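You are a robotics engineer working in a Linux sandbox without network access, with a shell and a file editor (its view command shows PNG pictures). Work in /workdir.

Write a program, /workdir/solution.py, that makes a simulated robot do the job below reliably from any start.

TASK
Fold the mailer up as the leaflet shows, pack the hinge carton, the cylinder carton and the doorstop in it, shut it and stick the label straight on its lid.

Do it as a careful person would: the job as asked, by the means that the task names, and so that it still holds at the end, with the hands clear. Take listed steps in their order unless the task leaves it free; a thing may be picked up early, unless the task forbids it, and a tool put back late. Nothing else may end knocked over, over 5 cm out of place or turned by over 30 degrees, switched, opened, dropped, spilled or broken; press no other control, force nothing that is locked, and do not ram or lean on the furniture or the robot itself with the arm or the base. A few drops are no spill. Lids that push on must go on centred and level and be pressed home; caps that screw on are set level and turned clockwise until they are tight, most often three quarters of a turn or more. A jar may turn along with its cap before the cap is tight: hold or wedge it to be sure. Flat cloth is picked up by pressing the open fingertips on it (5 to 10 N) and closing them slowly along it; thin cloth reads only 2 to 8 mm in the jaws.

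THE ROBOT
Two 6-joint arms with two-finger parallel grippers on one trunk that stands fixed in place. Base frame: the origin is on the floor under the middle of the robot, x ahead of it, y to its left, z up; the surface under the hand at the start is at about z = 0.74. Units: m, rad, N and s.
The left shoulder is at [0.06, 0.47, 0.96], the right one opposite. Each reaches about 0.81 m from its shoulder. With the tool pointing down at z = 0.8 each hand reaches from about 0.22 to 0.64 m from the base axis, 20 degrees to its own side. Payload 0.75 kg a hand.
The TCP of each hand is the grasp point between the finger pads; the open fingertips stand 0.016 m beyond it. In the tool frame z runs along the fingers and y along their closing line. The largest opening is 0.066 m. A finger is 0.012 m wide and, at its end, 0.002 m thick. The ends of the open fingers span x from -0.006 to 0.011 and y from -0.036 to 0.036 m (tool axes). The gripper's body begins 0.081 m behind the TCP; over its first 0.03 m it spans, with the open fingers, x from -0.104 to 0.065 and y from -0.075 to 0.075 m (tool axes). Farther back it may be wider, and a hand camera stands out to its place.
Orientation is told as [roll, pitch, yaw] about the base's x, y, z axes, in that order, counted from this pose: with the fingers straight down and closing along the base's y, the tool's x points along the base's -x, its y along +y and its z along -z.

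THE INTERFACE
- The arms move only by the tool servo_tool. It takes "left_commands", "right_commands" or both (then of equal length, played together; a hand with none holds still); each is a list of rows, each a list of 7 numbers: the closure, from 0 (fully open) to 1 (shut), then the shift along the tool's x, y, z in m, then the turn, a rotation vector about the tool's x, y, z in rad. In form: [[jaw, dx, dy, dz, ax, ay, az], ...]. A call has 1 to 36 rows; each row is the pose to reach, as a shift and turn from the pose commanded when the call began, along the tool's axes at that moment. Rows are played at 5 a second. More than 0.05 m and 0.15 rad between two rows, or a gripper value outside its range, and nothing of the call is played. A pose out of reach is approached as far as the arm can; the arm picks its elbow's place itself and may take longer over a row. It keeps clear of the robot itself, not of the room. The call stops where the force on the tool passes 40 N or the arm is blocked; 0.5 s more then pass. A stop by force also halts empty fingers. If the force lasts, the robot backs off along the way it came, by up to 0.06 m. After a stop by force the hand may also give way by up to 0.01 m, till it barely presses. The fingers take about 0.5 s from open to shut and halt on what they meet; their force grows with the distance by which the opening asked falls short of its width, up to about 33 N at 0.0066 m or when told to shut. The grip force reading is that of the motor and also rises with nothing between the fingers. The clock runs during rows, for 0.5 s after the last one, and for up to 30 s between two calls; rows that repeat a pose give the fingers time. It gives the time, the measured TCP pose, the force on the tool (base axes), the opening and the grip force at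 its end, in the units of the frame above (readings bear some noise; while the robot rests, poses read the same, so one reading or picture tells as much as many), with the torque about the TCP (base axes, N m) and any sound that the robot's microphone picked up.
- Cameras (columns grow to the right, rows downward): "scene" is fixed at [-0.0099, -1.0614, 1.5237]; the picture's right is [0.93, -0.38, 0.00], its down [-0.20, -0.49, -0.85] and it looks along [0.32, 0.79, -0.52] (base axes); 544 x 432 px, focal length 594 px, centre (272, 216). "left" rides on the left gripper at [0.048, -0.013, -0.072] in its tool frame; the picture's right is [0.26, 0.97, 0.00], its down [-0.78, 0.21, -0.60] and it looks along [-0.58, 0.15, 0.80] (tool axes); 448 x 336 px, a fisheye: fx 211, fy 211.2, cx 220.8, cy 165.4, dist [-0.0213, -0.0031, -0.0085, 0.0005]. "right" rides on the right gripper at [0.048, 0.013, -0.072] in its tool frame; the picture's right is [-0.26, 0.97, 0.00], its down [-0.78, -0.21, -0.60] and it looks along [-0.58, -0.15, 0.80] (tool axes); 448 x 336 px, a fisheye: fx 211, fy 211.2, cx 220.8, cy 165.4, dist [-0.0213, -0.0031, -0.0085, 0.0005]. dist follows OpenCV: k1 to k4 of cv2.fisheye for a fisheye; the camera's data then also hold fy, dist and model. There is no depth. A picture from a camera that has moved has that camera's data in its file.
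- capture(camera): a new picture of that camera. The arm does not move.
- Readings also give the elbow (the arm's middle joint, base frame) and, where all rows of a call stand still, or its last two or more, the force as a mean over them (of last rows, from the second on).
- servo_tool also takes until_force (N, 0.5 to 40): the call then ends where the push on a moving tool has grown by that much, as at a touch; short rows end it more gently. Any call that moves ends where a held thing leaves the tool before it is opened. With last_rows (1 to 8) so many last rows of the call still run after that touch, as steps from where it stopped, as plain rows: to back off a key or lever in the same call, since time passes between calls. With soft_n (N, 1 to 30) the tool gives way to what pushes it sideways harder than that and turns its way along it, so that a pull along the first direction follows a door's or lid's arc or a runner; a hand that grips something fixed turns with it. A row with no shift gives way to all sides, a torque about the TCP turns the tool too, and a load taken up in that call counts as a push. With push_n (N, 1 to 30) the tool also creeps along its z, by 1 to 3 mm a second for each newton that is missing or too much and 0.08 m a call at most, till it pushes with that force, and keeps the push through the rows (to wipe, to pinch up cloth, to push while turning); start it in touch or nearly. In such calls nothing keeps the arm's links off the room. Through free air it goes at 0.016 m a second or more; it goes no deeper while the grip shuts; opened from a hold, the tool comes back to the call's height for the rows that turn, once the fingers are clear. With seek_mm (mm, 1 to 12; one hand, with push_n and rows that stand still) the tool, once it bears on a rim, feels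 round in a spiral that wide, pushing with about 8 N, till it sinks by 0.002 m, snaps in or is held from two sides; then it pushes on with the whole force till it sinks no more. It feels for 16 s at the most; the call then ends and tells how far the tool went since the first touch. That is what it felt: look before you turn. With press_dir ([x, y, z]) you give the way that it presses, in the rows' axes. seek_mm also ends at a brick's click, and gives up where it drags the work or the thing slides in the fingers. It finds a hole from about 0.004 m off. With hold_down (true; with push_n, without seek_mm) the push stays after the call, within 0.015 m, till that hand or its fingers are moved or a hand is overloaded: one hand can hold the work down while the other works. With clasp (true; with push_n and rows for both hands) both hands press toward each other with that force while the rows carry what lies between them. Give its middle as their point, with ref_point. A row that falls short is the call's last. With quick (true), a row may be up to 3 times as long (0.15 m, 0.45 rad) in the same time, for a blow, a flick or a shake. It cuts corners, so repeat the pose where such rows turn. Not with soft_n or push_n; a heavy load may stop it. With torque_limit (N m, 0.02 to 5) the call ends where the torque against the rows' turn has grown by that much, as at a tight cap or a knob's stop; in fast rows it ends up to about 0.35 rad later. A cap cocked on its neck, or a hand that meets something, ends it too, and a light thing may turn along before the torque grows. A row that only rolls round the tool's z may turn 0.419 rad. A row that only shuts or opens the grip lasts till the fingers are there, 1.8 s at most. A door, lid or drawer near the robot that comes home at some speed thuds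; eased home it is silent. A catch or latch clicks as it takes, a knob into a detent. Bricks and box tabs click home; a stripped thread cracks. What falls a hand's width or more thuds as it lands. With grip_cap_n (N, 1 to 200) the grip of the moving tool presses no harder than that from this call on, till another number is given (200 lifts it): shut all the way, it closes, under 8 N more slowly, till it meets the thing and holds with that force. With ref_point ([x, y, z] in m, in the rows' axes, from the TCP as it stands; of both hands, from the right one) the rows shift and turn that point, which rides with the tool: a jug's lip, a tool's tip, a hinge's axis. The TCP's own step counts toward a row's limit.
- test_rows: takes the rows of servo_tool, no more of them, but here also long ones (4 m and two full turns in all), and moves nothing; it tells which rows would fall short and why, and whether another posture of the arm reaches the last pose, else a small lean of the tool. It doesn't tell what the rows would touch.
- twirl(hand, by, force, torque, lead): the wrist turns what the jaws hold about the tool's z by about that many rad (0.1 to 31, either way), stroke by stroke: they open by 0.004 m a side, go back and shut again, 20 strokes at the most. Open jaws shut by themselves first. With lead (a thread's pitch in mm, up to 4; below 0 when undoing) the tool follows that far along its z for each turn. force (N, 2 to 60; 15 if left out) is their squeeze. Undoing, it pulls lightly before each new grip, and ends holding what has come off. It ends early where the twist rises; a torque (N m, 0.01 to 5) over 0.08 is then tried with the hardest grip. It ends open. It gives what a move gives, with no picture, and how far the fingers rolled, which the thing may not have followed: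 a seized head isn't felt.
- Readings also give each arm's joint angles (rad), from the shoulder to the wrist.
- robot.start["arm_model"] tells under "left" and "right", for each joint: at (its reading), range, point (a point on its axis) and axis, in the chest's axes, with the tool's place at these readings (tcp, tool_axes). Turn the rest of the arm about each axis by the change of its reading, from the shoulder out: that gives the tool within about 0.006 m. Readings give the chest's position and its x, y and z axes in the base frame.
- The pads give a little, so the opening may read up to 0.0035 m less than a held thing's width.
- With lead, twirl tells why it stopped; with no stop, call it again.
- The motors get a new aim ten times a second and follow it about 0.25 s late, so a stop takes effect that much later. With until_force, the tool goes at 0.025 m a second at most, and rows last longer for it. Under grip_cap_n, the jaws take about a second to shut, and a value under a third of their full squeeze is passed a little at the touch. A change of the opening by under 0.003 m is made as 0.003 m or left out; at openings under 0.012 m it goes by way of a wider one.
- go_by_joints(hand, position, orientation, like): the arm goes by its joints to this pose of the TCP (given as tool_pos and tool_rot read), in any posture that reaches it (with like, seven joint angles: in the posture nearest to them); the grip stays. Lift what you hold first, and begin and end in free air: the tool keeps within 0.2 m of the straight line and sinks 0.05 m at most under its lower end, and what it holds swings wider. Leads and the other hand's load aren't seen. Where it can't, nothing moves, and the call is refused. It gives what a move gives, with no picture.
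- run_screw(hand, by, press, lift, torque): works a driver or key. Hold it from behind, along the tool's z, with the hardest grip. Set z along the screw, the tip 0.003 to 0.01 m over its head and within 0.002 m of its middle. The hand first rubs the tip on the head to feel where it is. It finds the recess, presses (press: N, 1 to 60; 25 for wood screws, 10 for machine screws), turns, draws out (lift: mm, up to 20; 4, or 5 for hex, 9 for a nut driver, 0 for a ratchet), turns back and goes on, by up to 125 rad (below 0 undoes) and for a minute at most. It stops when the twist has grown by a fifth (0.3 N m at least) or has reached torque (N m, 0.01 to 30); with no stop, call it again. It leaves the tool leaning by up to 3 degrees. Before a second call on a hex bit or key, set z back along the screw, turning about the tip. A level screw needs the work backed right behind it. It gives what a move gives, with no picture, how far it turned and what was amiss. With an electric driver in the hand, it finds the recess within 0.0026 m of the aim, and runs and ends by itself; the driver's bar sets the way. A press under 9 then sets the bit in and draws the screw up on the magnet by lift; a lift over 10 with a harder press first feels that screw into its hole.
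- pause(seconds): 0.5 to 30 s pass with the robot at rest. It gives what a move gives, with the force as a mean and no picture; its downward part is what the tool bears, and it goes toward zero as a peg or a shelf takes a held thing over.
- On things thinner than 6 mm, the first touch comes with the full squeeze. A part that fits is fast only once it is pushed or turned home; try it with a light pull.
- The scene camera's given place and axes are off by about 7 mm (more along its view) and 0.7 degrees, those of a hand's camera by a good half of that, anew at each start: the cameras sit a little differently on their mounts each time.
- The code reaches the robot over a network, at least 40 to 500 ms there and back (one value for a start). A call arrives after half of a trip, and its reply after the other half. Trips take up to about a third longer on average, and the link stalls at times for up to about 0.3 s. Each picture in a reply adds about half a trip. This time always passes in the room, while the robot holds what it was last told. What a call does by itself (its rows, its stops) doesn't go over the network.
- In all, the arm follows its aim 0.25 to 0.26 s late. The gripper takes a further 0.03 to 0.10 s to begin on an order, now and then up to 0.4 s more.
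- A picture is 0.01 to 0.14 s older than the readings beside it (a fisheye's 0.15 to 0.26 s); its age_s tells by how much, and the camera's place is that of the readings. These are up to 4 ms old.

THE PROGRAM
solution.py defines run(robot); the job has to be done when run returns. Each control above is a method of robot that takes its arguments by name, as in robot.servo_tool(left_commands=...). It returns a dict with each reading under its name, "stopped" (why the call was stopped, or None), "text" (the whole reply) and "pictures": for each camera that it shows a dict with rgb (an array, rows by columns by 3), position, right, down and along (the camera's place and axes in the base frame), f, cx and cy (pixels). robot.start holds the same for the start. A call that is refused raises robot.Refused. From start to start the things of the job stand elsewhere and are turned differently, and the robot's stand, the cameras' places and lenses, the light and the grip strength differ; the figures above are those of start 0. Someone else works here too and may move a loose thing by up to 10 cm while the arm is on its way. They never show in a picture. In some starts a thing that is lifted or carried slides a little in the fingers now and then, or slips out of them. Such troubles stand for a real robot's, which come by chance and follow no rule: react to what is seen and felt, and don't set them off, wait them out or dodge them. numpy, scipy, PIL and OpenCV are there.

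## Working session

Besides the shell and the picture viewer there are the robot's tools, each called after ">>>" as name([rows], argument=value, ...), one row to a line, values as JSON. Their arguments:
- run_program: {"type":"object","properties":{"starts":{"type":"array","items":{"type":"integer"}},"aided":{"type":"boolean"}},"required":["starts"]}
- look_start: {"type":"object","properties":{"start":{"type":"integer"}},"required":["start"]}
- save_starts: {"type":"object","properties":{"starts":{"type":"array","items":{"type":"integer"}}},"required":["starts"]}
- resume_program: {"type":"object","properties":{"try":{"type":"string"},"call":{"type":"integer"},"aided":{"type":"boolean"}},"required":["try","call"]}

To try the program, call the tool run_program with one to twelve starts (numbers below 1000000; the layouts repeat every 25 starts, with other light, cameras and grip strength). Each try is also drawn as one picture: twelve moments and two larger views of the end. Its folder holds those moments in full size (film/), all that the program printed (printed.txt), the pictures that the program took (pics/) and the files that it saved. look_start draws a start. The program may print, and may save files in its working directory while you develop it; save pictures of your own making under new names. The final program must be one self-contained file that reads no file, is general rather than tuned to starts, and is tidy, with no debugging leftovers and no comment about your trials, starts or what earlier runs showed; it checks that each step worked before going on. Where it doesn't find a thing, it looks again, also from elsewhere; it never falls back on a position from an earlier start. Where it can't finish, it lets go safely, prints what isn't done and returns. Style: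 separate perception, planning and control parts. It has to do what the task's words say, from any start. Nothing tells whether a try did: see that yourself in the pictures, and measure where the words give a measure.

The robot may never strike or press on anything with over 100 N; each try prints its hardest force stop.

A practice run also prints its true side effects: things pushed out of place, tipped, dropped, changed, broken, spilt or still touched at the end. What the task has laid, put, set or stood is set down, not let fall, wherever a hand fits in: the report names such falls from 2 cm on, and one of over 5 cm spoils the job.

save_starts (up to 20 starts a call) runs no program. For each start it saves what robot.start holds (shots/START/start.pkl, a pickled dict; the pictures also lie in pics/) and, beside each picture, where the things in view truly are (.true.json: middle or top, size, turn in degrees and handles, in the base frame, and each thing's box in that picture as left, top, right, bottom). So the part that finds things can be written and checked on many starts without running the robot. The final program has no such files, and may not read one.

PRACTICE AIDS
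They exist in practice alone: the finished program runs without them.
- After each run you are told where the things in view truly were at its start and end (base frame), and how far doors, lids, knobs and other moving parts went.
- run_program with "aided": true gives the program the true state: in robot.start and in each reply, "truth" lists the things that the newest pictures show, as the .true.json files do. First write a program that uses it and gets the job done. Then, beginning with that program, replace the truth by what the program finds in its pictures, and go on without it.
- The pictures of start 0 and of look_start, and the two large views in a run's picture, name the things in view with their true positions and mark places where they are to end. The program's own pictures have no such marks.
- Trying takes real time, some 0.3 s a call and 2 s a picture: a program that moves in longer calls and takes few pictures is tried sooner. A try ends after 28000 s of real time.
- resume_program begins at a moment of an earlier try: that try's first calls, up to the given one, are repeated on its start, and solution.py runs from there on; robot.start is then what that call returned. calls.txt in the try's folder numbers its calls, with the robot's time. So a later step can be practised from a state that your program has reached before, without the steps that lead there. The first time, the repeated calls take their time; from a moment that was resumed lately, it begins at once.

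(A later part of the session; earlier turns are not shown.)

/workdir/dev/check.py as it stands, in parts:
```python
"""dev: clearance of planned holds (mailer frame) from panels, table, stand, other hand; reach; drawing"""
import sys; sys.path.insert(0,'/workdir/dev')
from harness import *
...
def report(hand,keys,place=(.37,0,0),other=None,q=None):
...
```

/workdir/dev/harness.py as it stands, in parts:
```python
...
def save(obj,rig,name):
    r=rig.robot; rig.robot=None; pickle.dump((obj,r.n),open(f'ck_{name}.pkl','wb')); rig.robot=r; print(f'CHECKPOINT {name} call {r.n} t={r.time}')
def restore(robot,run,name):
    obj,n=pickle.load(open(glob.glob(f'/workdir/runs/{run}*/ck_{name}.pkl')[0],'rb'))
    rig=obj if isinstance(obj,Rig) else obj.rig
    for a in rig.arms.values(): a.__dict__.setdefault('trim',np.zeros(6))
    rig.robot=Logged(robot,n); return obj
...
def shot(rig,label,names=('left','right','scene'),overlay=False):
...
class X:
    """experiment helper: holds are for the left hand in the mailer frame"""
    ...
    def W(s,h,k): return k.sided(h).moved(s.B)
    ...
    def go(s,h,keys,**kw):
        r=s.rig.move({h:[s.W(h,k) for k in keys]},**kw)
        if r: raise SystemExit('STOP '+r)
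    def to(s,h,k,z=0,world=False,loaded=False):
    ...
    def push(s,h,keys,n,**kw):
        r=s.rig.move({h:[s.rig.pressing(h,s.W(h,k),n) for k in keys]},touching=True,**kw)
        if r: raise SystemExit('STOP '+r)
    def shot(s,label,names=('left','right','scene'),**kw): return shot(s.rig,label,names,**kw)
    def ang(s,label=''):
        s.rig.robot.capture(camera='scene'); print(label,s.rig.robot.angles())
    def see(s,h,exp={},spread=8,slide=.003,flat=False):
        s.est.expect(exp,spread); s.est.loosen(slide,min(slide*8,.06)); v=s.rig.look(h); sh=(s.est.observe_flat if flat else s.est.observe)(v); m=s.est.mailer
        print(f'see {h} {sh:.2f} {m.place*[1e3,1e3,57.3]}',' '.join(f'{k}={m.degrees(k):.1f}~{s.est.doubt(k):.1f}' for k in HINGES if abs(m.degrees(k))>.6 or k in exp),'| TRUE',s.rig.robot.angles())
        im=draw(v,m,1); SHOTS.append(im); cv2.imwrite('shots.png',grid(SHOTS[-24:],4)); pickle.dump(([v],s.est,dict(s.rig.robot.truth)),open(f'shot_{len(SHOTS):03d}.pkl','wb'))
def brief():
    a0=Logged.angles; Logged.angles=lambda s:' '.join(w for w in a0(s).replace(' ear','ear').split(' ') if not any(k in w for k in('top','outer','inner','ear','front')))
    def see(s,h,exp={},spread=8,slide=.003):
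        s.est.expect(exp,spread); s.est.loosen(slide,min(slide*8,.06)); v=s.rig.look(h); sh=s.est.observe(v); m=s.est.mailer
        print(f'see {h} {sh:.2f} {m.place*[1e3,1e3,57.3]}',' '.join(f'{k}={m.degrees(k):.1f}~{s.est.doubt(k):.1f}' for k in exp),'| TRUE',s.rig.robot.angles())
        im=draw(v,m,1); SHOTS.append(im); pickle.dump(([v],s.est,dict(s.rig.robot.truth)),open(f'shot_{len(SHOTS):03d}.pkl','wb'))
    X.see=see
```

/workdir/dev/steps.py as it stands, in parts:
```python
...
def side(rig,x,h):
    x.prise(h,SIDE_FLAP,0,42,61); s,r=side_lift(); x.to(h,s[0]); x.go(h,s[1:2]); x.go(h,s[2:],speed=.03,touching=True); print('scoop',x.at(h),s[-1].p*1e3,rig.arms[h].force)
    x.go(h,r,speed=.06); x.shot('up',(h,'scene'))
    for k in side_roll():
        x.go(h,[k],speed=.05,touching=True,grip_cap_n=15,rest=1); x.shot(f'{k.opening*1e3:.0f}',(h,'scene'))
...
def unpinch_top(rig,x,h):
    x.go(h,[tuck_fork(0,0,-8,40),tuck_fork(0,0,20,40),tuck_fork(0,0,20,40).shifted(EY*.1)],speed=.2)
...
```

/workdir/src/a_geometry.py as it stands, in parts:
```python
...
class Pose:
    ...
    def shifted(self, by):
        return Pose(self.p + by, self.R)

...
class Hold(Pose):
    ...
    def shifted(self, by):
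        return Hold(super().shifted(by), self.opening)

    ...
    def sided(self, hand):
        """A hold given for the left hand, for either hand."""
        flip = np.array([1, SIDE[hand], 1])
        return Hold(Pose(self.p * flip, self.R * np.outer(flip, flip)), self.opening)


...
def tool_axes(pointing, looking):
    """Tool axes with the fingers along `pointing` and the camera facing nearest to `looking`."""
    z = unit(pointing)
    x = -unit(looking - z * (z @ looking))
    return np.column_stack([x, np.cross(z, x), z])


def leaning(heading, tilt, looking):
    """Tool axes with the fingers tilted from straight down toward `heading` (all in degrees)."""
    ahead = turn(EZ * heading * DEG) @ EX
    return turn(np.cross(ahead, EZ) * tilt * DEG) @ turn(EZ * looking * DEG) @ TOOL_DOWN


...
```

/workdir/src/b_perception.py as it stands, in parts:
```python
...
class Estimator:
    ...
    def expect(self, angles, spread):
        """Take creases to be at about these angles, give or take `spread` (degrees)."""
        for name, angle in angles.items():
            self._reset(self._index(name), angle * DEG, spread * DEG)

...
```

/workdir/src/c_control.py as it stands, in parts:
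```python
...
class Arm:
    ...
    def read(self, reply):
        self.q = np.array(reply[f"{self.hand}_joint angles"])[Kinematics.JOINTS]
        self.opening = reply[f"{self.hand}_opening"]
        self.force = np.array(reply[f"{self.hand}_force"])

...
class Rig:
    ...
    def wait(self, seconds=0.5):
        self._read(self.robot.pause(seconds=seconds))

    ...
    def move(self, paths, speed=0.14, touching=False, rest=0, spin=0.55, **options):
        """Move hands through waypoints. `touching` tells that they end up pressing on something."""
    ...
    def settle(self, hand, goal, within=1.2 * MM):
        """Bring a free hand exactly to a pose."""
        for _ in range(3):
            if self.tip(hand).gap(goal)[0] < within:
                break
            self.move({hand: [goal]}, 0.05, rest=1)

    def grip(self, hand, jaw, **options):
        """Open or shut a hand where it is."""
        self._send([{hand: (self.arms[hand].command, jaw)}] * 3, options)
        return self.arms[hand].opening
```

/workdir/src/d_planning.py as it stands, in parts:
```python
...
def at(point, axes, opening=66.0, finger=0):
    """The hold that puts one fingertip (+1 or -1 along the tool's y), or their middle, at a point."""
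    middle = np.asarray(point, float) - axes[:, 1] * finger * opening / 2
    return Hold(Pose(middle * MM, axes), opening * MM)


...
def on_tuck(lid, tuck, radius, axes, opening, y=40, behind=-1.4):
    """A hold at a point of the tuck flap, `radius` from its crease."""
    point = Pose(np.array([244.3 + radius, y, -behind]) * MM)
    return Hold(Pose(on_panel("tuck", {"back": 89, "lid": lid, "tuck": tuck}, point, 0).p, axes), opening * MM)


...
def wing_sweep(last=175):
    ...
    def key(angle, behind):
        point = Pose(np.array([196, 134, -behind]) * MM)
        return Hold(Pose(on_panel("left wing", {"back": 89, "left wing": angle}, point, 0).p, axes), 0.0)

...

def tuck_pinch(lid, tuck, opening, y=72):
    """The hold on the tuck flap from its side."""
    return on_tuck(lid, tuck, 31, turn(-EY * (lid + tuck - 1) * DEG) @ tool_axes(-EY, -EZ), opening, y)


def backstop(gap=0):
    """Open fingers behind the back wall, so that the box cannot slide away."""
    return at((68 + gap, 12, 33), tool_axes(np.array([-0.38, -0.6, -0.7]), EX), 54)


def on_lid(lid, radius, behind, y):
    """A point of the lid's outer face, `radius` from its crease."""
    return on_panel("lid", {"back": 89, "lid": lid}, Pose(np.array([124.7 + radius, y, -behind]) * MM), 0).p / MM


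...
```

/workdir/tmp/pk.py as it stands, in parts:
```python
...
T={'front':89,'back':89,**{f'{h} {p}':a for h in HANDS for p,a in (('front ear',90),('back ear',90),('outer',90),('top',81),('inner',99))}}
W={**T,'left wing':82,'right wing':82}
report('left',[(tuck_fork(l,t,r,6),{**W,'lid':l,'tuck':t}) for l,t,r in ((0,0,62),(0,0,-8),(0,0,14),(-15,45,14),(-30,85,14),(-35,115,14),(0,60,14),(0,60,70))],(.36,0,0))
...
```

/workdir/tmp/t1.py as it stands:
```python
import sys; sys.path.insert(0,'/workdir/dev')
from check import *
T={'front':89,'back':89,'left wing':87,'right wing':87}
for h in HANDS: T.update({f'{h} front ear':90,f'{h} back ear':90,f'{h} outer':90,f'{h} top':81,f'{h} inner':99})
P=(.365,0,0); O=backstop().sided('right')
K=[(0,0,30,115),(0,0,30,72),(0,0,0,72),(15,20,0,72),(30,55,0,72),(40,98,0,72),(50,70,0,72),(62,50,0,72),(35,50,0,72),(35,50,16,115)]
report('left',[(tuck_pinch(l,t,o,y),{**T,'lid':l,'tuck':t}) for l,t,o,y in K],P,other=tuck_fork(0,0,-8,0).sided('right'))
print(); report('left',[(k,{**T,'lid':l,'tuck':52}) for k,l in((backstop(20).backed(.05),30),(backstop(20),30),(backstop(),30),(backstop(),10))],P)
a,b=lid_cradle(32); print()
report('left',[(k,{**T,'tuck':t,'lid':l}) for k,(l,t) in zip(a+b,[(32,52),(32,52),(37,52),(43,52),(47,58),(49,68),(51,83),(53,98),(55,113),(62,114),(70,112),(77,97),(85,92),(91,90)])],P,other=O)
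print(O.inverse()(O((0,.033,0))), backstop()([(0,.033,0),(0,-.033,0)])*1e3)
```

```bash
cd /workdir; cat src/b_perception.py
```

```text
# ======================================================================================
# Perception
# ======================================================================================

def sample(image, pixels, fill=0.0):
    return map_coordinates(image, [pixels[..., 1], pixels[..., 0]], order=1, cval=fill)


class View:
    """A picture, with the best estimate of where its camera stood."""

    def __init__(self, name, data, joints, grippers):
        self.name, self.joints, self.grippers = name, joints, grippers
        self.lens = Lens(data)
        axes = np.column_stack([data["right"], data["down"], data["along"]])
        self.told = Pose(data["position"], Rotation.from_matrix(axes).as_matrix())
        self.pose = self.told
        self.rgb = np.asarray(data["rgb"], np.float32)
        r, g, b = (gaussian_filter(self.rgb[..., k], 0.6) for k in range(3))
        self.tone = r - 0.65 * g
        self.bright = np.maximum(np.maximum(r, g), b)
        self.redness, self.yellowness = (r - g) / (r + g + 8), (g - b) / (g + b + 8)
        self.card = ((self.redness > -0.04) & (self.redness < 0.25) & (r > 45)
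                     & (self.redness + self.yellowness > 0.13))
        self.table = (self.redness < -0.08) & (self.yellowness > -0.1) & (self.yellowness < 0.2)
        self.hidden = self.bright < 16

    def project(self, points):
        return self.lens.project(self.pose.inverse()(points))

    def rays(self, pixels):
        return self.lens.rays(pixels) @ self.pose.R.T

    def at_height(self, pixels, z):
        rays = self.rays(pixels)
        return self.pose.p + rays * (z - self.pose.p[2]) / np.minimum(rays[..., 2:], -1e-3)

    def hide_grippers(self, tips):
        """Mask what the grippers cover, given the poses of their fingertips."""
        cover = np.zeros(self.tone.shape, np.uint8)
        for hand, tip in tips.items():
            parts = gripper_parts(self.grippers[hand])
            for part in parts[:4] if hand == self.name else parts:
                points = self.pose.inverse()(tip(part))
                if hand != self.name and points[:, 2].min() < 0.01:
                    continue
                shares = np.linspace(0, 1, 5)[:, None, None, None]
                points = (points[:, None] * shares + points[None] * (1 - shares)).reshape(-1, 3)
                pixels = self.lens.project(points[points[:, 2] > -0.01]).clip(-2000, 2000)
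                if len(pixels) > 2:
                    cv2.fillConvexPoly(cover, cv2.convexHull(pixels.astype(np.int32)), 1)
        cover = cv2.dilate(cover, np.ones((9, 9))) > 0
        grey = (np.abs(self.redness) < 0.07) & (np.abs(self.redness + self.yellowness) < 0.12)
        body = (grey & (self.bright < 110)) | (self.bright < 16)
        body |= cover & ~self.table & ((self.bright < 85) | ~self.card)
        body = cv2.morphologyEx(body.astype(np.uint8), cv2.MORPH_OPEN, np.ones((4, 4)))
        self.hidden = cv2.dilate(body, np.ones((3, 3))) > 0

    def seen(self, pixels):
        return sample(self.hidden.astype(np.float32), pixels, 1.0) < 0.2


class Rim:
    """Points spaced along the outlines of all panels and slots of the flat blank."""

    STEP = 5 * MM

    def __init__(self):
        names, points, outward = [], [], []
        for name, panel in PANELS.items():
            corners = panel.corners
            lines = list(zip(corners, np.roll(corners, -1, 0)))
            if name == "floor":
                for sx in (1, -1):
                    for sy in (1, -1):
                        a, b, c, d = (np.array([sx * x, sy * y, 0]) * MM + EZ * CARD / 2
                                      for x, y in ((20, 93), (45, 93), (45, 98), (20, 98)))
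                        lines += [(b, a), (a, d), (c, b)] if sx * sy > 0 else [(a, b), (d, a), (b, c)]
            for a, b in lines:
                count = max(1, int(np.linalg.norm(b - a) / self.STEP))
                for share in (np.arange(count) + 0.5) / count:
                    point = a + (b - a) * share
                    notch = point[0] < -0.124 and abs(point[1]) < 0.014
                    tab = abs(point[1]) > 0.232 and 0.017 < abs(point[0]) < 0.046
                    if not notch and not tab:
                        names.append(name)
                        points.append(point)
                        outward.append(np.cross(unit(b - a), EZ))
        self.row = np.array([list(PANELS).index(name) for name in names])
        self.points, self.outward = np.array(points), np.array(outward)
        self.moved_by = np.array([[hinge in carried_by(name) for hinge in HINGES] for name in names])
        self.slot = (self.row == 0) & (np.abs(self.points[:, 0]) < 0.05) & (np.abs(self.points[:, 1]) < 0.1)


RIM = Rim()


class Edges:
    """The edges that a mailer of a given shape would show in a view."""

    def __init__(self, mailer, view, only=None):
        eye = view.pose.p
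        index = np.arange(len(RIM.row)) if only is None else np.flatnonzero(only)
        row = RIM.row[index]
        Rs = np.array([frame.R for frame in (mailer.frame[name] for name in PANELS)])
        ps = np.array([mailer.frame[name].p for name in PANELS])
        normal = Rs[row, :, 2]
        points = np.einsum("nij,nj->ni", Rs[row], RIM.points[index]) + ps[row]
        outward = np.einsum("nij,nj->ni", Rs[row], RIM.outward[index])
        facing = (unit(eye - points) * normal).sum(1)
        points = points + normal * np.sign(facing)[:, None] * CARD / 2
        pixels = view.project(points)
        along = unit(view.project(points + np.cross(normal, outward) * 1e-4) - pixels)
        across = np.column_stack([-along[:, 1], along[:, 0]])
        across *= np.sign(((view.project(points + outward * 1e-4) - pixels) * across).sum(1))[:, None]
        keep = view.seen(pixels) & (np.abs(facing) > 0.15)
        index, row, points, pixels, across, normal = (
            v[keep] for v in (index, row, points, pixels, across, normal))
        depth = np.linalg.norm(points - eye, axis=1)
        own = np.arange(len(PANELS))[:, None] == row
        inside = np.where(own, np.inf, mailer.cast(eye, view.rays(pixels - across * 1.0)))
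        beyond = np.where(own, np.inf, mailer.cast(eye, view.rays(pixels + across * 3.0)))
        behind, neighbour = beyond.min(0), Rs[beyond.argmin(0), :, 2]
        outline = np.isinf(behind)
        flush = (np.abs((neighbour * normal).sum(1)) > 0.85) & (np.abs(behind - depth) < 0.02)
        keep = (inside.min(0) > depth - 0.002) & (outline | (~flush & (behind > depth - 0.006)))
        keep &= ~(RIM.slot[index] & ~outline)
        self.index, self.points, self.pixels, self.across, self.outline = (
            v[keep] for v in (index, points, pixels, across, outline))

    def strength(self, view, offsets):
        """How much each place across each edge looks like that edge, from 0 to 1."""
        places = self.pixels[:, None] + offsets[None, :, None] * self.across[:, None]
        step = self.across[:, None]
        near, far = sample(view.tone, places - step * 0.7), sample(view.tone, places + step * 0.7)
        contrast = (near - far) / (sample(view.tone, places - step * 2).clip(0) + 25)
        inner = np.abs(near - far) / ((near + far).clip(0) / 2 + 25)
        card, table = view.card.astype(np.float32), view.table.astype(np.float32)
        from_card = sample(card, places - step * 2)
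        to_card = np.minimum(sample(card, places + step * 2.5), sample(card, places + step * 5))
        to_table = np.maximum(sample(table, places + step * 2.5), sample(table, places + step * 5))
        to_other = np.where(RIM.slot[self.index, None], 1.0, (1 - to_card) * (0.5 + 0.5 * to_table))
        value = np.where(self.outline[:, None], contrast.clip(0) * 3 * to_other, inner * 5 * to_card)
        value *= from_card * view.seen(places + step * 2) * view.seen(places - step * 2)
        return value / (1 + value)

    def search(self, view, reach):
        """The offset of the likeliest true edge from each expected one, and a weight for it."""
        offsets = np.arange(-np.ceil(reach.max()) - 1, np.ceil(reach.max()) + 1.01, 0.5)
        value = self.strength(view, offsets)
        mid, before, after = value[:, 1:-1], value[:, :-2], value[:, 2:]
        peak = (mid >= before) & (mid > after) & (np.abs(offsets[1:-1]) <= reach[:, None])
        best = (peak * mid * np.exp(-(offsets[1:-1] / reach[:, None]) ** 2)).argmax(1)
        rows = np.arange(len(best))
        a, b, c = before[rows, best], mid[rows, best], after[rows, best]
        offset = offsets[1:-1][best] + 0.25 * (a - c) / np.minimum(a - 2 * b + c, -1e-6)
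        weight = peak[rows, best] * ((b - 0.2) / 0.25).clip(0, 1) * np.where(self.outline, 1.0, 0.5)
        return offset, weight

    def slopes(self, mailer, view):
        """How the edges move in the picture with the mailer's place, its creases and the camera."""
        moves = [view.project(self.points + axis * 1e-5) - self.pixels for axis in np.eye(3)]
        pull = np.column_stack([(move * self.across).sum(1) for move in moves]) / 1e-5
        columns = [pull[:, :2], np.cross(self.points - mailer.base.p, pull)[:, 2:]]
        for k, name in enumerate(HINGES):
            pivot, axis = mailer.hinge(name)
            columns.append((np.cross(self.points - pivot, pull) @ axis * RIM.moved_by[self.index, k])[:, None])
        return np.hstack(columns + [-pull, -np.cross(self.points - view.pose.p, pull)])


def top_view(view, image, corner, size, cell, z):
    """An image of a view as seen from above: rows run along x, columns along y."""
    x, y = np.meshgrid(*(corner[k] + np.arange(size[k]) * cell for k in (0, 1)), indexing="ij")
    points = np.stack([x, y, np.full_like(x, z)], -1)
    pixels = view.project(points)
    ahead = (points - view.pose.p) @ view.pose.R[:, 2] > 0.02
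    return sample(image.astype(np.float32), pixels) * (view.seen(pixels) & ahead)


def match_blank(views, yaws, near=None):
    """The place (x, y, yaw) where the flat blank best fits the views, and the share that fits."""
    cell, half = 4 * MM, 85
    corner, size = np.array([-0.25, -0.75]), (300, 376)
    plan = sum(top_view(v, v.card * 1.0 - v.table, corner, size, cell, TABLE_Z) for v in views).clip(-1, 1)
    plan = plan.astype(np.float32)
    best = (-np.inf, None, 0.0)
    for yaw in yaws:
        shape = np.zeros((2 * half + 1,) * 2, np.uint8)
        for panel in PANELS.values():
            outline = (panel.corners @ turn(EZ * yaw).T)[:, 1::-1] / cell + half
            cv2.fillConvexPoly(shape, np.round(outline * 8).astype(np.int32), 1, shift=3)
        band = cv2.dilate(shape, np.ones((15, 15))) - cv2.erode(shape, np.ones((15, 15)))
        pattern = ((2.0 * shape - 1) * band + 0.3 * shape).astype(np.float32)
        score = cv2.matchTemplate(plan, pattern, cv2.TM_CCORR)
        xs, ys = (corner[k] + (np.arange(score.shape[k]) + half) * cell for k in (0, 1))
        if near is not None:
            score[np.hypot(xs[:, None] - near[0], ys[None] - near[1]) > near[2]] = -np.inf
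        i, j = np.unravel_index(score.argmax(), score.shape)
        if score[i, j] > best[0]:
            best = (score[i, j], np.array([xs[i], ys[j], yaw]), score[i, j] / np.abs(pattern).sum())
    return best[1:]


class Estimator:
    """A Kalman filter over the mailer's shape and the errors of the arms' and cameras' readings."""

    SHAPE = 3 + len(HINGES)
    ARM_SPREAD = np.r_[np.array([1, 0.8, 0.8, 2.5, 2.5, 2.5]) * DEG,       # joint offsets
                       np.array([2, 2, 5]) * MM,                            # the arm's foot
                       np.array([1, 1, 3]) * MM,                            # the gripper on the wrist
                       np.full(3, 3 * MM), np.full(3, 0.35 * DEG)]          # the camera on the gripper
    SCENE_SPREAD = np.r_[np.full(3, 8 * MM), np.full(3, 0.7 * DEG)]
    JITTER = np.r_[np.full(3, 0.8 * MM), np.full(3, 0.2 * DEG)]
    # Silhouettes of the open fingers as (x, z) in mm from the TCP: the camera's side, the far side.
    FINGERS = ([(28, -34), (10, 15.7), (0, 15.9), (-1.9, -39.7)],
               [(21.7, -22.4), (9.6, 16), (0.2, 16), (-9, -22)])

    def __init__(self, kinematics):
        self.kinematics = kinematics
        n, m = self.SHAPE, len(self.ARM_SPREAD)
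        self.part = {"left": slice(n, n + m), "right": slice(n + m, n + 2 * m),
                     "scene": slice(n + 2 * m, n + 2 * m + 6)}
        spread = np.r_[0.03, 0.03, 0.1, np.full(len(HINGES), 1e-3),
                       self.ARM_SPREAD, self.ARM_SPREAD, self.SCENE_SPREAD]
        self.x, self.P = np.zeros(len(spread)), np.diag(spread ** 2)

    @staticmethod
    def shape(x):
        return Mailer(x[:3], zip(HINGES, x[3:]))

    @property
    def mailer(self):
        return self.shape(self.x)

    def _index(self, name):
        return 3 + HINGES.index(name)

    def doubt(self, name):
        """The standard deviation of a crease's angle, in degrees."""
        k = self._index(name)
        return np.sqrt(self.P[k, k]) / DEG

    def _reset(self, k, value, spread):
        self.P[k, :] = self.P[:, k] = 0
        self.x[k], self.P[k, k] = value, spread ** 2

    def expect(self, angles, spread):
        """Take creases to be at about these angles, give or take `spread` (degrees)."""
        for name, angle in angles.items():
            self._reset(self._index(name), angle * DEG, spread * DEG)

    def expect_place(self, place, shift, spin):
        for k, spread in enumerate((shift, shift, spin)):
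            self._reset(k, place[k], spread)

    def loosen(self, shift=0.0, spin=0.0, creases=None):
        """Allow for the mailer having slid, and for creases having moved (by degrees)."""
        self.P[[0, 1, 2], [0, 1, 2]] += np.array([shift, shift, spin]) ** 2
        for name, spread in (creases or {}).items():
            self.P[self._index(name), self._index(name)] += (spread * DEG) ** 2

    def fix_calibration(self):
        self.P[self.SHAPE:, :] = self.P[:, self.SHAPE:] = 0

    def raise_arm(self, hand, by):
        """Correct the height of a hand's fingertips, leaving its camera where it was."""
        e = self.x[self.part[hand]]
        e[11] -= by
        e[14] += by

    def tool(self, hand, q):
        """Where the TCP truly is at these joint readings."""
        e = self.x[self.part[hand]]
        return self.kinematics[hand].forward(q + e[:6]).shifted(e[6:9]) @ Pose(e[9:12])

    def tip(self, hand, q):
        return self.tool(hand, q) @ Pose(TIP)

    def joints_for(self, hand, tip, near=None):
        """The joint readings at which the fingertips truly take a pose, or None."""
        e = self.x[self.part[hand]]
        goal = tip.shifted(-e[6:9]) @ Pose(-TIP - e[9:12])
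        q = self.kinematics[hand].inverse(goal, None if near is None else near + e[:6])
        return None if q is None else q - e[:6]

    def _mount(self, view):
        """A hand camera's pose on its gripper."""
        e = self.x[self.part[view.name]]
        told = self.kinematics[view.name].forward(view.joints[view.name]).inverse() @ view.told
        return Pose(told.p + e[12:15], turn(e[15:18]) @ told.R)

    def place(self, view):
        """Set a view's camera pose; return how that pose depends on the state."""
        part = self.part[view.name]
        e, slopes = self.x[part], np.zeros((6, len(self.x)))
        if view.name == "scene":
            view.pose = Pose(view.told.p + e[:3], turn(e[3:]) @ view.told.R)
            slopes[:, part] = np.eye(6)
        else:
            q = view.joints[view.name]
            tool = self.tool(view.name, q)
            view.pose = tool @ self._mount(view)
            joints = self.kinematics[view.name].jacobian(q + e[:6], view.pose.p - e[6:9])
            both = np.kron(np.eye(2), tool.R)
            slopes[:, part] = np.hstack([joints, np.eye(6)[:, :3], both[:, :3], both])
        view.hide_grippers({hand: self.tip(hand, view.joints[hand]) for hand in HANDS})
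        return slopes

    def fit_fingers(self, views):
        """Find how a hand camera sits on its mount, from its pictures of the open fingers."""
        view = views[0]
        image = gaussian_filter(np.max([v.rgb.max(2) for v in views], 0).clip(0, 130), 0.6)
        shifts = np.mgrid[-22:22.1:0.5, -22:22.1:0.5].reshape(2, -1).T
        for outline, side in zip(self.FINGERS, (-SIDE[view.name], SIDE[view.name])):
            mount = self._mount(view)
            corners = np.array([(x, side * 32.7, z) for x, z in outline]) * MM
            pixels = view.lens.project(mount.inverse()(corners))
            points, normals = [], []
            for a, b in zip(pixels[:-1], pixels[1:]):
                length, along = np.linalg.norm(b - a), unit(b - a)
                normal = np.array([-along[1], along[0]])
                normal *= np.sign(normal @ (a + b - pixels[0] - pixels[-1]))
                for point in a + np.arange(1.5, length - 1, 1.5)[:, None] * along:
                    if np.linalg.norm(point - pixels[1]) < 35:
                        points.append(point)
                        normals.append(normal)
            places, normals = shifts[:, None] + np.array(points), np.array(normals) * 0.7
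            shift = shifts[(sample(image, places + normals) - sample(image, places - normals)).mean(1).argmax()]
            end = corners[1:3].mean(0)
            H, first = np.zeros((2, len(self.x))), self.part[view.name].start + 12
            for k, d in enumerate(np.eye(6) * 1e-5):
                moved = Pose(mount.p + d[:3], turn(d[3:]) @ mount.R)
                H[:, first + k] = (view.lens.project(moved.inverse()(end))
                                   - view.lens.project(mount.inverse()(end))) / 1e-5
            gain = self.P @ H.T @ np.linalg.inv(H @ self.P @ H.T + np.eye(2) * 0.6 ** 2)
            self.x, self.P = self.x + gain @ shift, self.P - gain @ H @ self.P

    def observe(self, view, start=None):
        """Fit the mailer to a view. Return the share of its expected outline that was found.
        `start` is a first guess of the camera's error, as a shift and a turn."""
        n = self.SHAPE
        A = np.vstack([np.eye(len(self.x))[:n], self.place(view)])
        S = A @ self.P @ A.T + np.diag(np.r_[np.full(n, 1e-10), self.JITTER ** 2])
        prior, camera = np.linalg.inv(S), view.pose
        z, fitted = np.zeros(n + 6), S
        if start is not None:
            z[n:] = start
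        for loose in (1.0, 0.6, 0.35, 0.2, 0.1, 0.0, 0.0):
            mailer = self.shape(self.x[:n] + z[:n])
            view.pose = Pose(camera.p + z[n:n + 3], turn(z[n + 3:]) @ camera.R)
            edges = Edges(mailer, view)
            if len(edges.index) < 12:
                view.pose = camera
                return 0.0
            J = edges.slopes(mailer, view)
            spread = np.sqrt(((J @ (S * loose ** 2 + fitted * (loose < 1))) * J).sum(1))
            reach = (2.5 * spread + 2.5).clip(0, 8 + 24 * loose)
            offset, weight = edges.search(view, reach)
            scale, step = np.maximum(reach / 4, 0.8), np.zeros(n + 6)
            for _ in range(6):
                miss = offset - J @ step
                w = weight / (1 + (miss / scale / 1.5) ** 2) ** 2 / (2.5 * scale) ** 2
                fitted = np.linalg.inv(J.T @ (J * w[:, None]) + prior)
                step = fitted @ (J.T @ (w * offset) - prior @ z)
            z = z + step
        self.edges, self.found = edges, (weight > 0.2) & (np.abs(miss) < 1.6)
        share = self.found[edges.outline].sum() / (edges.outline.sum() + 5)
        if share > 0.4:
            gain = self.P @ A.T @ prior
            self.x, self.P = self.x + gain @ z, self.P - gain @ (S - fitted) @ gain.T
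        else:
            view.pose = camera
        return share

    def observe_flat(self, view):
        """As observe, for the flat blank and a camera whose pose may still be far off."""
        self.place(view)
        x, y, yaw = self.x[:3]
        seen, _ = match_blank([view], yaw + np.arange(-10, 11, 2.5) * DEG, (x, y, 0.06))
        fix = on_table(x, y, yaw) @ on_table(*seen).inverse()
        return self.observe(view, np.r_[fix(view.pose.p) - view.pose.p, rotvec(fix.R)])
```

```bash
cd /workdir; sed -i 's/tool_axes(np.array(\[-0.38, -0.6, -0.7\]), EX), 54)/tool_axes(np.array([-0.48, -0.55, -0.68]), EX), 54)/' src/d_planning.py; python tmp/t1.py
```

```text
[ 65.2 115.  215.2]    o30 z105/105 st 231 q3 1.91 q4 1.9 q5 1.35 q6 0.7 oth67
[ 65.2  72.  215.2]    o30 z105/105 st 231 q3 1.84 q4 1.9 q5 1.28 q6 0.7 oth46
[ 65.2  72.  215.2]    o 0 z105/105 st 231 q3 1.84 q4 1.9 q5 1.28 q6 0.7 oth46 tuck:f--1 tuck:f+-1
[ 16.3  72.  206.3]    o 0 z103/103 st 240 q3 2.01 q4 2.0 q5 1.29 q6 -0.1 oth49 tuck:f+-1 tuck:f--1
[-26.2  72.  172.4]    o 0 z 93/ 93 st 126 q3 2.14 q4 2.1 q5 1.34 q6 -1.1 oth78 tuck:f+-1 tuck:f--1
[-33.8  72.  134.9]    o 0 z 61/ 61 st  97 q3 2.15 q4 2.1 q5 1.39 q6 -2.1 oth93 tuck:f--1 tuck:f+-1 Lwing:f+-0
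[-54.8  72.  128. ]    o 0 z 47/ 47 st  74 q3 2.20 q4 2.2 q5 1.41 q6 -1.9 oth103 tuck:f--1 tuck:f+-1 Lwing:f++7
[-70.9  72.  111.5]    o 0 z 30/ 30 st  54 q3 2.23 q4 2.2 q5 1.45 q6 -1.8 oth108 tuck:f--1 tuck:f+-1
[-35.1  72.  167. ]    o 0 z 87/ 87 st 117 q3 2.17 q4 2.1 q5 1.35 q6 -1.1 oth82 tuck:f--1 tuck:f+-1
[-35.1 115.  167. ]    o16 z 87/ 87 st 117 q3 2.25 q4 2.0 q5 1.41 q6 -1.1 oth89

NOIK at first
[112.1  39.6  67.1]    o54 z 47/ 62 st 298 NOIK 
[88. 12. 33.]          o54 z 13/ 27 st 263 NOIK 
[68. 12. 33.]          o54 z 13/ 27 st 243 NOIK  back:f-+0 back:f++0 lid:f-+2 lid:eye+3 Lwing:eye+4
[68. 12. 33.]          o54 z 13/ 27 st 243 NOIK  back:f-+0 back:f++0 lid:eye-4 lid:f-+2 Lwing:eye-3

[ -7.3   6.1 224.4]    o48 z219/280 st 999 q3 1.17 q4 -0.0 q5 1.19 q6 -0.6 oth73
[  1.1  -6.  176.6]    o48 z171/232 st 999 q3 1.19 q4 -0.0 q5 1.08 q6 -0.6 oth57 tuck:f--0
[ -8.8  -6.  167.9]    o48 z162/224 st 999 q3 1.24 q4 -0.0 q5 1.04 q6 -0.6 oth62 tuck:f--1
[-17.9  -6.  158.4]    o48 z153/214 st 999 q3 1.29 q4 -0.0 q5 1.01 q6 -0.5 oth58 tuck:f--0
[-25.3  -6.  143. ]    o48 z141/203 st 999 q3 1.19 q4 0.2 q5 1.14 q6 -0.6 oth45 lid:f++6 tuck:f-+0
[-28.2  -6.  137.1]    o47 z134/196 st 999 q3 1.30 q4 0.1 q5 1.01 q6 -0.6 oth43 lid:f++6 tuck:f-+0
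[-29.7  -6.  129.6]    o44 z122/183 st 999 q3 1.42 q4 -0.1 q5 0.86 q6 -0.4 oth44 lid:f++4 tuck:f-+1
[-30.   -6.  121.9]    o40 z112/161 st 134 q3 1.51 q4 -0.4 q5 0.75 q6 -0.3 oth47 lid:f++3 tuck:f-+0
[-29.1  -6.  115. ]    o33 z104/138 st 125 q3 1.59 q4 -0.7 q5 0.68 q6 0.0 oth50 lid:f++1 tuck:f-+1
[-33.   -6.  102.1]    o34 z 91/122 st  99 q3 1.61 q4 -0.8 q5 0.66 q6 0.1 oth57 lid:f+-0 tuck:f-+1
[-35.9  -6.   88.8]    o35 z 77/112 st  46 q3 1.62 q4 -0.7 q5 0.64 q6 0.1 oth58 lid:f+-0 tuck:f-+1
[-40.8  -6.   83.3]    o34 z 77/135 st  98 q3 1.50 q4 -0.2 q5 0.72 q6 -0.4 oth52 lid:f+-1 lid:f-+7 tuck:f-+0
[-43.8  -6.   75.4]    o34 z 74/137 st 108 q3 1.36 q4 0.2 q5 0.91 q6 -0.6 oth36 lid:f+-1 lid:f-+4 tuck:f-+3
[-44.3  -6.   67.5]    o34 z 65/126 st 110 q3 1.31 q4 0.2 q5 0.97 q6 -0.7 oth28 front:f-+3 lid:f+-1 lid:f-+5 tuck:f-+3
[-0.  0.  0.] [[ 68.   37.7  12.2]
 [ 68.  -13.7  53.8]]
```

```bash
cd /workdir; python - <<'E'
import re
s=open('src/d_planning.py').read()
s=s.replace('''def tuck_pinch(lid, tuck, opening, y=72):
    """The hold on the tuck flap from its side."""
    return on_tuck(lid, tuck, 31,''','''def tuck_pinch(lid, tuck, opening, y=78):
    """The hold on the tuck flap from its side."""
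    return on_tuck(lid, tuck, 26,''')
s=s.replace("tool_axes(np.array([-0.48, -0.55, -0.68]), EX), 54)","tool_axes(np.array([-0.38, -0.6, -0.7]), EX), 54)")
s+='''

def lid_press(lid, behind=0):
    """Shut fingertips on the lid's outer face."""
    return at(on_lid(lid, 100, behind + 1.4, 4), leaning(-70, 15, -90), 0)
'''
open('src/d_planning.py','w').write(s)
E
cat > tmp/t1.py <<'E'
import sys; sys.path.insert(0,'/workdir/dev')
from check import *
T={'front':89,'back':89,'left wing':87,'right wing':87}
for h in HANDS: T.update({f'{h} front ear':90,f'{h} back ear':90,f'{h} outer':90,f'{h} top':81,f'{h} inner':99})
P=(.365,0,0)
K=[(0,0,30,115),(0,0,30,78),(0,0,0,78),(15,20,0,78),(30,55,0,78),(42,90,0,78),(52,104,0,78),(58,107,0,78),(63,107,0,78),(70,102,0,78),(70,102,8,78),(70,102,8,115)]
report('left',[(tuck_pinch(l,t,o,y),{**T,'lid':l,'tuck':t}) for l,t,o,y in K],P,other=lid_press(70).sided('right'))
report('left',[(lid_press(l,b),{**T,'lid':l,'tuck':100}) for l,b in((70,40),(70,0),(80,0),(91,0))],P)
E
python tmp/t1.py
cat > solution.py <<'E'
import sys; sys.path.insert(0,'/workdir/dev')
from steps import *
def run(robot):
    rig=restore(robot,'055','wings'); x=X(rig); brief()
    k=rig.aim(R); rig.move({R:[k.shifted(EZ*.03),k.shifted(EZ*.04-EY*.05)]})
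    x.to(R,tuck_pinch(0,0,30,125)); x.see(R,{'tuck':0,'lid':0},spread=2); x.go(R,[tuck_pinch(0,0,30,95)]); x.go(R,[tuck_pinch(0,0,30)],speed=.05); rig.settle(R,x.W(R,tuck_pinch(0,0,30)))
    print('pinch',rig.grip(R,SHUT)); x.shot('pinch',(L,R,'scene')); unpinch_top(rig,x,L); x.to(L,at((-10,170,190),leaning(-70,35,-90),0)); save(rig,rig,'side')
    for l,t in ((15,20),(30,55),(42,90),(52,106),(58,110),(63,110),(70,105)):
        x.go(R,[tuck_pinch(l,t,0)],speed=.06,spin=.45,touching=True,rest=1); rig.robot.capture(camera='left')
        if l in(58,70): x.shot(f'{l},{t}',(L,R,'scene'))
        else: x.ang(f'{l},{t}')
    x.est.expect({'lid':70,'tuck':100},3); save(rig,rig,'in')
    x.to(L,lid_press(70,30)); x.go(L,[lid_press(70,1)],speed=.04,touching=True,rest=1); x.ang('on')
    x.go(R,[tuck_pinch(70,103,8)],rest=2); x.go(R,[tuck_pinch(70,103,8,125)],speed=.06); x.shot('out',(R,'scene'))
    x.go(L,[lid_press(80)],speed=.04,touching=True); x.ang('80'); x.push(L,[lid_press(91)],6,speed=.03,rest=2); x.shot('pressed',(R,'scene'))
    x.go(L,[lid_press(91,70)],speed=.06); rig.wait(2); x.shot('free',(L,R,'scene')); save(rig,rig,'shut'); print(rig.heard)
E
```

```text
[ 65.1 115.  210.2]    o30 z100/100 st 231 q3 1.91 q4 1.9 q5 1.35 q6 0.6 oth52
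[ 65.1  78.  210.2]    o30 z100/100 st 231 q3 1.85 q4 1.9 q5 1.29 q6 0.7 oth43
[ 65.1  78.  210.2]    o 0 z100/100 st 231 q3 1.85 q4 1.9 q5 1.29 q6 0.7 oth54 tuck:f--1 tuck:f+-1
[ 19.1  78.  202.2]    o 0 z 99/ 99 st 243 q3 2.02 q4 2.0 q5 1.30 q6 -0.1 oth23 tuck:f+-1 tuck:f--1
[-21.2  78.  171.9]    o 0 z 92/ 92 st 131 q3 2.14 q4 2.1 q5 1.35 q6 -1.1 oth39 tuck:f+-1 tuck:f--1
[-35.5  78.  137.8]    o 0 z 61/ 61 st  93 q3 2.17 q4 2.1 q5 1.39 q6 -2.0 oth56 tuck:f--1 tuck:f+-1 Lwing:f++3
[-41.3  78.  116.3]    o 0 z 51/ 51 st  84 q3 2.17 q4 2.1 q5 1.42 q6 -2.5 oth64 tuck:f+-1 tuck:f--1 Lwing:f++0 Lwing:f-+8
[-44.9  78.  104.7]    o 0 z 40/ 40 st  64 q3 2.17 q4 2.2 q5 1.44 q6 -2.7 oth67 tuck:f--1 tuck:f+-1 Lwing:f+-1 Lwing:f-+7
[-48.   78.   95.2]    o 0 z 32/ 32 st  62 q3 2.17 q4 2.2 q5 1.46 q6 -2.8 oth70 tuck:f+-1 tuck:f--1 Lwing:f+-1 Lwing:f-+7
[-53.1  78.   81.8]    o 0 z 19/ 19 st  57 q3 2.16 q4 2.2 q5 1.48 q6 -2.9 oth72 front:f++7 front:f-+7 tuck:f--1 tuck:f+-1 Lfront ear:f++6 Lfront ear:f-+7 Louter:f++2 Louter:f-+4 Ltop:f++1 Ltop:f-+3 Linner:f++3 Linner:f-+5 Lwing:f++0 Lwing:f-+8
[-53.1  78.   81.8]    o 8 z 19/ 19 st  57 q3 2.16 q4 2.2 q5 1.48 q6 -2.9 oth72 front:f-+7 tuck:f-+3 tuck:f++3 Lfront ear:f++5 Lfront ear:f-+7 Louter:f++2 Louter:f-+4 Ltop:f++1 Ltop:f-+3 Linner:f++3 Linner:f-+5 Lwing:f+-3
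[-53.1 115.   81.8]    o 8 z 19/ 19 st  57 q3 2.23 q4 2.1 q5 1.52 q6 -2.9 oth105
[-15.4   4.  140.4]    o 0 z139/199 st 999 q3 1.31 q4 0.1 q5 1.01 q6 -0.6 
[-29.8   4.  103. ]    o 0 z102/162 st 150 q3 1.40 q4 0.1 q5 0.89 q6 -0.6  lid:f--0 lid:f++1
[-35.    4.   86.4]    o 0 z 85/145 st 137 q3 1.43 q4 0.1 q5 0.84 q6 -0.6  lid:f--0 lid:f++1
[-37.4   4.   67.4]    o 0 z 66/126 st 123 q3 1.45 q4 0.1 q5 0.80 q6 -0.6  lid:f-+0 lid:f++0
```

>>> resume_program(try="055_start21", call=351, aided=true)

```text
start 21: the program ran to its end; ended at 519 s after 58 calls; force stops 0; side effects: order box flap is still touched; picture: runs/058_start21/film.png
truly, at the start (base frame, m): mailer middle [0.353, -0.014, 0.741], turned -85.0 degrees; hinge carton middle [0.369, 0.321, 0.749], turned 62.0 degrees; mailer inside top [0.357, -0.014, 0.743], turned -85.0 degrees; cylinder carton middle [0.471, 0.327, 0.75], turned -37.0 degrees; doorstop middle [0.607, 0.208, 0.75], turned -28.0 degrees; label middle [0.446, -0.392, 0.815], turned -84.0 degrees; mailer right outer wall middle [0.365, -0.149, 0.741], turned to 0.0 degrees (shut 90.0, open 0.0); mailer right front ear middle [0.272, -0.149, 0.741], turned to -0.0 degrees (shut 90.0, open 0.0); mailer right wall top middle [0.368, -0.184, 0.741], turned to 0.0 degrees (shut 90.0, open 0.0); mailer front wall middle [0.26, -0.023, 0.741], turned to 0.0 degrees (shut 90.0, open 0.0); mailer right back ear middle [0.455, -0.133, 0.741], turned to 0.0 degrees (shut 90.0, open 0.0); mailer right inner wall middle [0.371, -0.218, 0.741], turned to 0.0 degrees (shut 90.0, open 0.0); mailer back wall middle [0.445, -0.006, 0.741], turned to -0.0 degrees (shut 90.0, open 0.0); mailer left outer wall middle [0.341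, 0.12, 0.741], turned to 0.0 degrees (shut 90.0, open 0.0); mailer left front ear middle [0.25, 0.104, 0.741], turned to -0.0 degrees (shut 90.0, open 0.0); mailer right lid wing middle [0.547, -0.113, 0.741], turned to 0.0 degrees (shut 90.0, open 0.0)
truly, at the end (base frame, m): mailer middle [0.388, -0.048, 0.75], turned -91.0 degrees; hinge carton middle [0.371, -0.002, 0.758], turned -1.0 degrees; cylinder carton middle [0.471, 0.327, 0.75], turned -37.0 degrees; doorstop middle [0.607, 0.208, 0.75], turned -28.0 degrees; label middle [0.446, -0.392, 0.815], turned -84.0 degrees; mailer right front ear middle [0.348, -0.148, 0.775], turned to 89.5 degrees (shut 90.0, open 0.0); mailer right lid wing middle [0.372, -0.141, 0.815], turned to 88.5 degrees (shut 90.0, open 0.0); mailer right wall top middle [0.377, -0.148, 0.813], turned to 80.8 degrees (shut 90.0, open 0.0); mailer tuck flap middle [0.309, -0.047, 0.829], turned to 73.5 degrees (shut 90.0, open 0.0); mailer right outer wall middle [0.381, -0.152, 0.782], turned to 89.6 degrees (shut 90.0, open 0.0); mailer lid middle [0.381, -0.048, 0.837], turned to 65.4 degrees (shut 90.0, open 0.0); mailer left lid wing middle [0.376, 0.044, 0.815], turned to 88.5 degrees (shut 90.0, open 0.0); mailer left wall top middle [0.382, 0.052, 0.813], turned to 80.9 degrees (shut 90.0, open 0.0); mailer front wall middle [0.323, -0.047, 0.772], turned to 89.5 degrees (shut 90.0, open 0.0); mailer left inner wall middle [0.386, 0.048, 0.783], turned to 98.3 degrees (shut 90.0, open 0.0); mailer left outer wall middle [0.386, 0.055, 0.782], turned to 89.6 degrees (shut 90.0, open 0.0)
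truly, parts that move: mailer right outer wall turns from 90 (shut) to 0 (open) degrees: 0 at the start, 0 to 90.4 on the way, 89.6 at the end; mailer right front ear turns from 90 (shut) to 0 (open) degrees: -0 at the start, -0 to 89.5 on the way, 89.5 at the end; mailer right wall top turns from 90 (shut) to 0 (open) degrees: 0 at the start, 0 to 80.8 on the way, 80.8 at the end; mailer front wall turns from 90 (shut) to 0 (open) degrees: 0 at the start, 0 to 89.5 on the way, 89.5 at the end; mailer right back ear turns from 90 (shut) to 0 (open) degrees: 0 at the start, 0 to 0 on the way, 0 at the end; mailer right inner wall turns from 90 (shut) to 0 (open) degrees: 0 at the start, 0 to 98.5 on the way, 98.5 at the end; mailer back wall turns from 90 (shut) to 0 (open) degrees: -0 at the start, -0 to 91.2 on the way, 91.2 at the end; mailer left outer wall turns from 90 (shut) to 0 (open) degrees: 0 at the start, 0 to 89.6 on the way, 89.6 at the end
see right 0.66 [366.6   7.6  -1.4] tuck=0.0~2.0 lid=0.6~1.4 | TRUE mailer [0.366, 0.001, 0.744] -3.0 t2 Lwing=87 lid=-2 Rwing=83 back=89
pinch 0.0017
pinch | mailer [0.367, 0.0, 0.744] -2.0 t2 Lwing=87 Rwing=83 lid=-2 back=89 | l:[ 65.   63.7 179.6] Fz-2 o1.9 r:[ 64.6 -77.4 209.8] Fz0 o1.7
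CHECKPOINT side call 365 t=485.2
15,20 mailer [0.37, -0.001, 0.745] -2.0 t3 Rwing=83 tuck=15 lid=13 Lwing=87 back=91
30,55 mailer [0.368, 0.0, 0.744] -2.0 t3 Rwing=85 tuck=50 lid=28 Lwing=87
42,90 mailer [0.369, 0.0, 0.743] -2.0 t1 Rwing=88 tuck=85 lid=42 Lwing=88
52,106 mailer [0.388, 0.0, 0.752] -1.0 t10 Rwing=88 tuck=90 lid=54 Lwing=88 back=91
58,110 | mailer [0.395, 0.0, 0.757] -1.0 t15 Rwing=88 tuck=90 lid=59 Lwing=88 back=91 | l:[-11.1 172.6 188.8] Fz-2 o0.0 r:[-45.4 -77.  104.5] Fz6 o1.9
63,110 Rwing=88 tuck=90 lid=62 Lwing=88 back=91
70,105 | mailer [0.396, 0.0, 0.761] -2.0 t19 Rwing=89 tuck=85 lid=69 Lwing=89 back=91 | l:[-10.8 172.9 188.8] Fz-2 o0.0 r:[-52.  -76.3  82.6] Fz6 o1.7
CHECKPOINT in call 390 t=499.5
on mailer [0.396, 0.0, 0.761] -2.0 t19 lid=69 tuck=84 Rwing=89 Lwing=89 back=91
out | mailer [0.381, -0.047, 0.749] -3.0 t6 Rwing=89 tuck=80 lid=71 Lwing=89 back=91 | l:[-31.    3.1 102.9] Fz3 o0.0 r:[ -53.4 -123.4   81.6] Fz-7 o7.2
80 mailer [0.38, -0.048, 0.746] -3.0 t2 Rwing=89 tuck=69 Lwing=89 lid=73
pressed | mailer [0.38, -0.051, 0.742] -3.0 t0 Rwing=89 tuck=68 Lwing=89 lid=74 | l:[-24.8  -0.6  95.5] Fz36 o0.0 r:[ -49.5 -127.7   77.9] Fz-7 o9.3
  [403] stopped in row 6 (right hand): the held thing left the tool; the commanded pose is now the measured one
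free | mailer [0.388, -0.048, 0.75] -1.0 t8 Rwing=88 tuck=74 lid=65 Lwing=88 back=91 | l:[-36.8   3.6 136.8] Fz-6 o0.0 r:[ -55.  -125.8   82.6] Fz-0 o8.4
CHECKPOINT shut call 409 t=518.4
heard: click, clickheard: click, click
```

```bash
cd /workdir; cat dev/sel.py; python -c "
import cv2;im=cv2.imread('runs/058_start21/shots.png');print(im.shape)"
```

```text
"""sel.py run i j k ... : small mosaic of chosen shots (negative = from the end)"""
import sys,glob; sys.path.insert(0,'/workdir/dev')
from harness import *
fs=sorted(glob.glob(f'/workdir/runs/{sys.argv[1]}*/shot_*.pkl')); ims=[]
for i in sys.argv[2:]:
    vs,est,_=pickle.load(open(fs[int(i.rstrip('o'))],'rb'))
    for v in vs:
        im=draw(v,est.mailer if i.endswith('o') else None,1 if v.name!='scene' else 2)
        if v.name=='scene':
            c=(v.project(est.mailer.base((0.02,0,0.06)))*2).astype(int); y,x=np.clip(c[1]-168,0,864-336),np.clip(c[0]-224,0,1088-448); im=im[y:y+336,x:x+448].copy()
        cv2.putText(im,i,(5,20),0,.6,(0,255,255),2); ims.append(im)
cv2.imwrite('/workdir/tmp/a.png',grid(ims,min(4,len(ims)))); print(len(fs))
(1680, 1792, 3)
```

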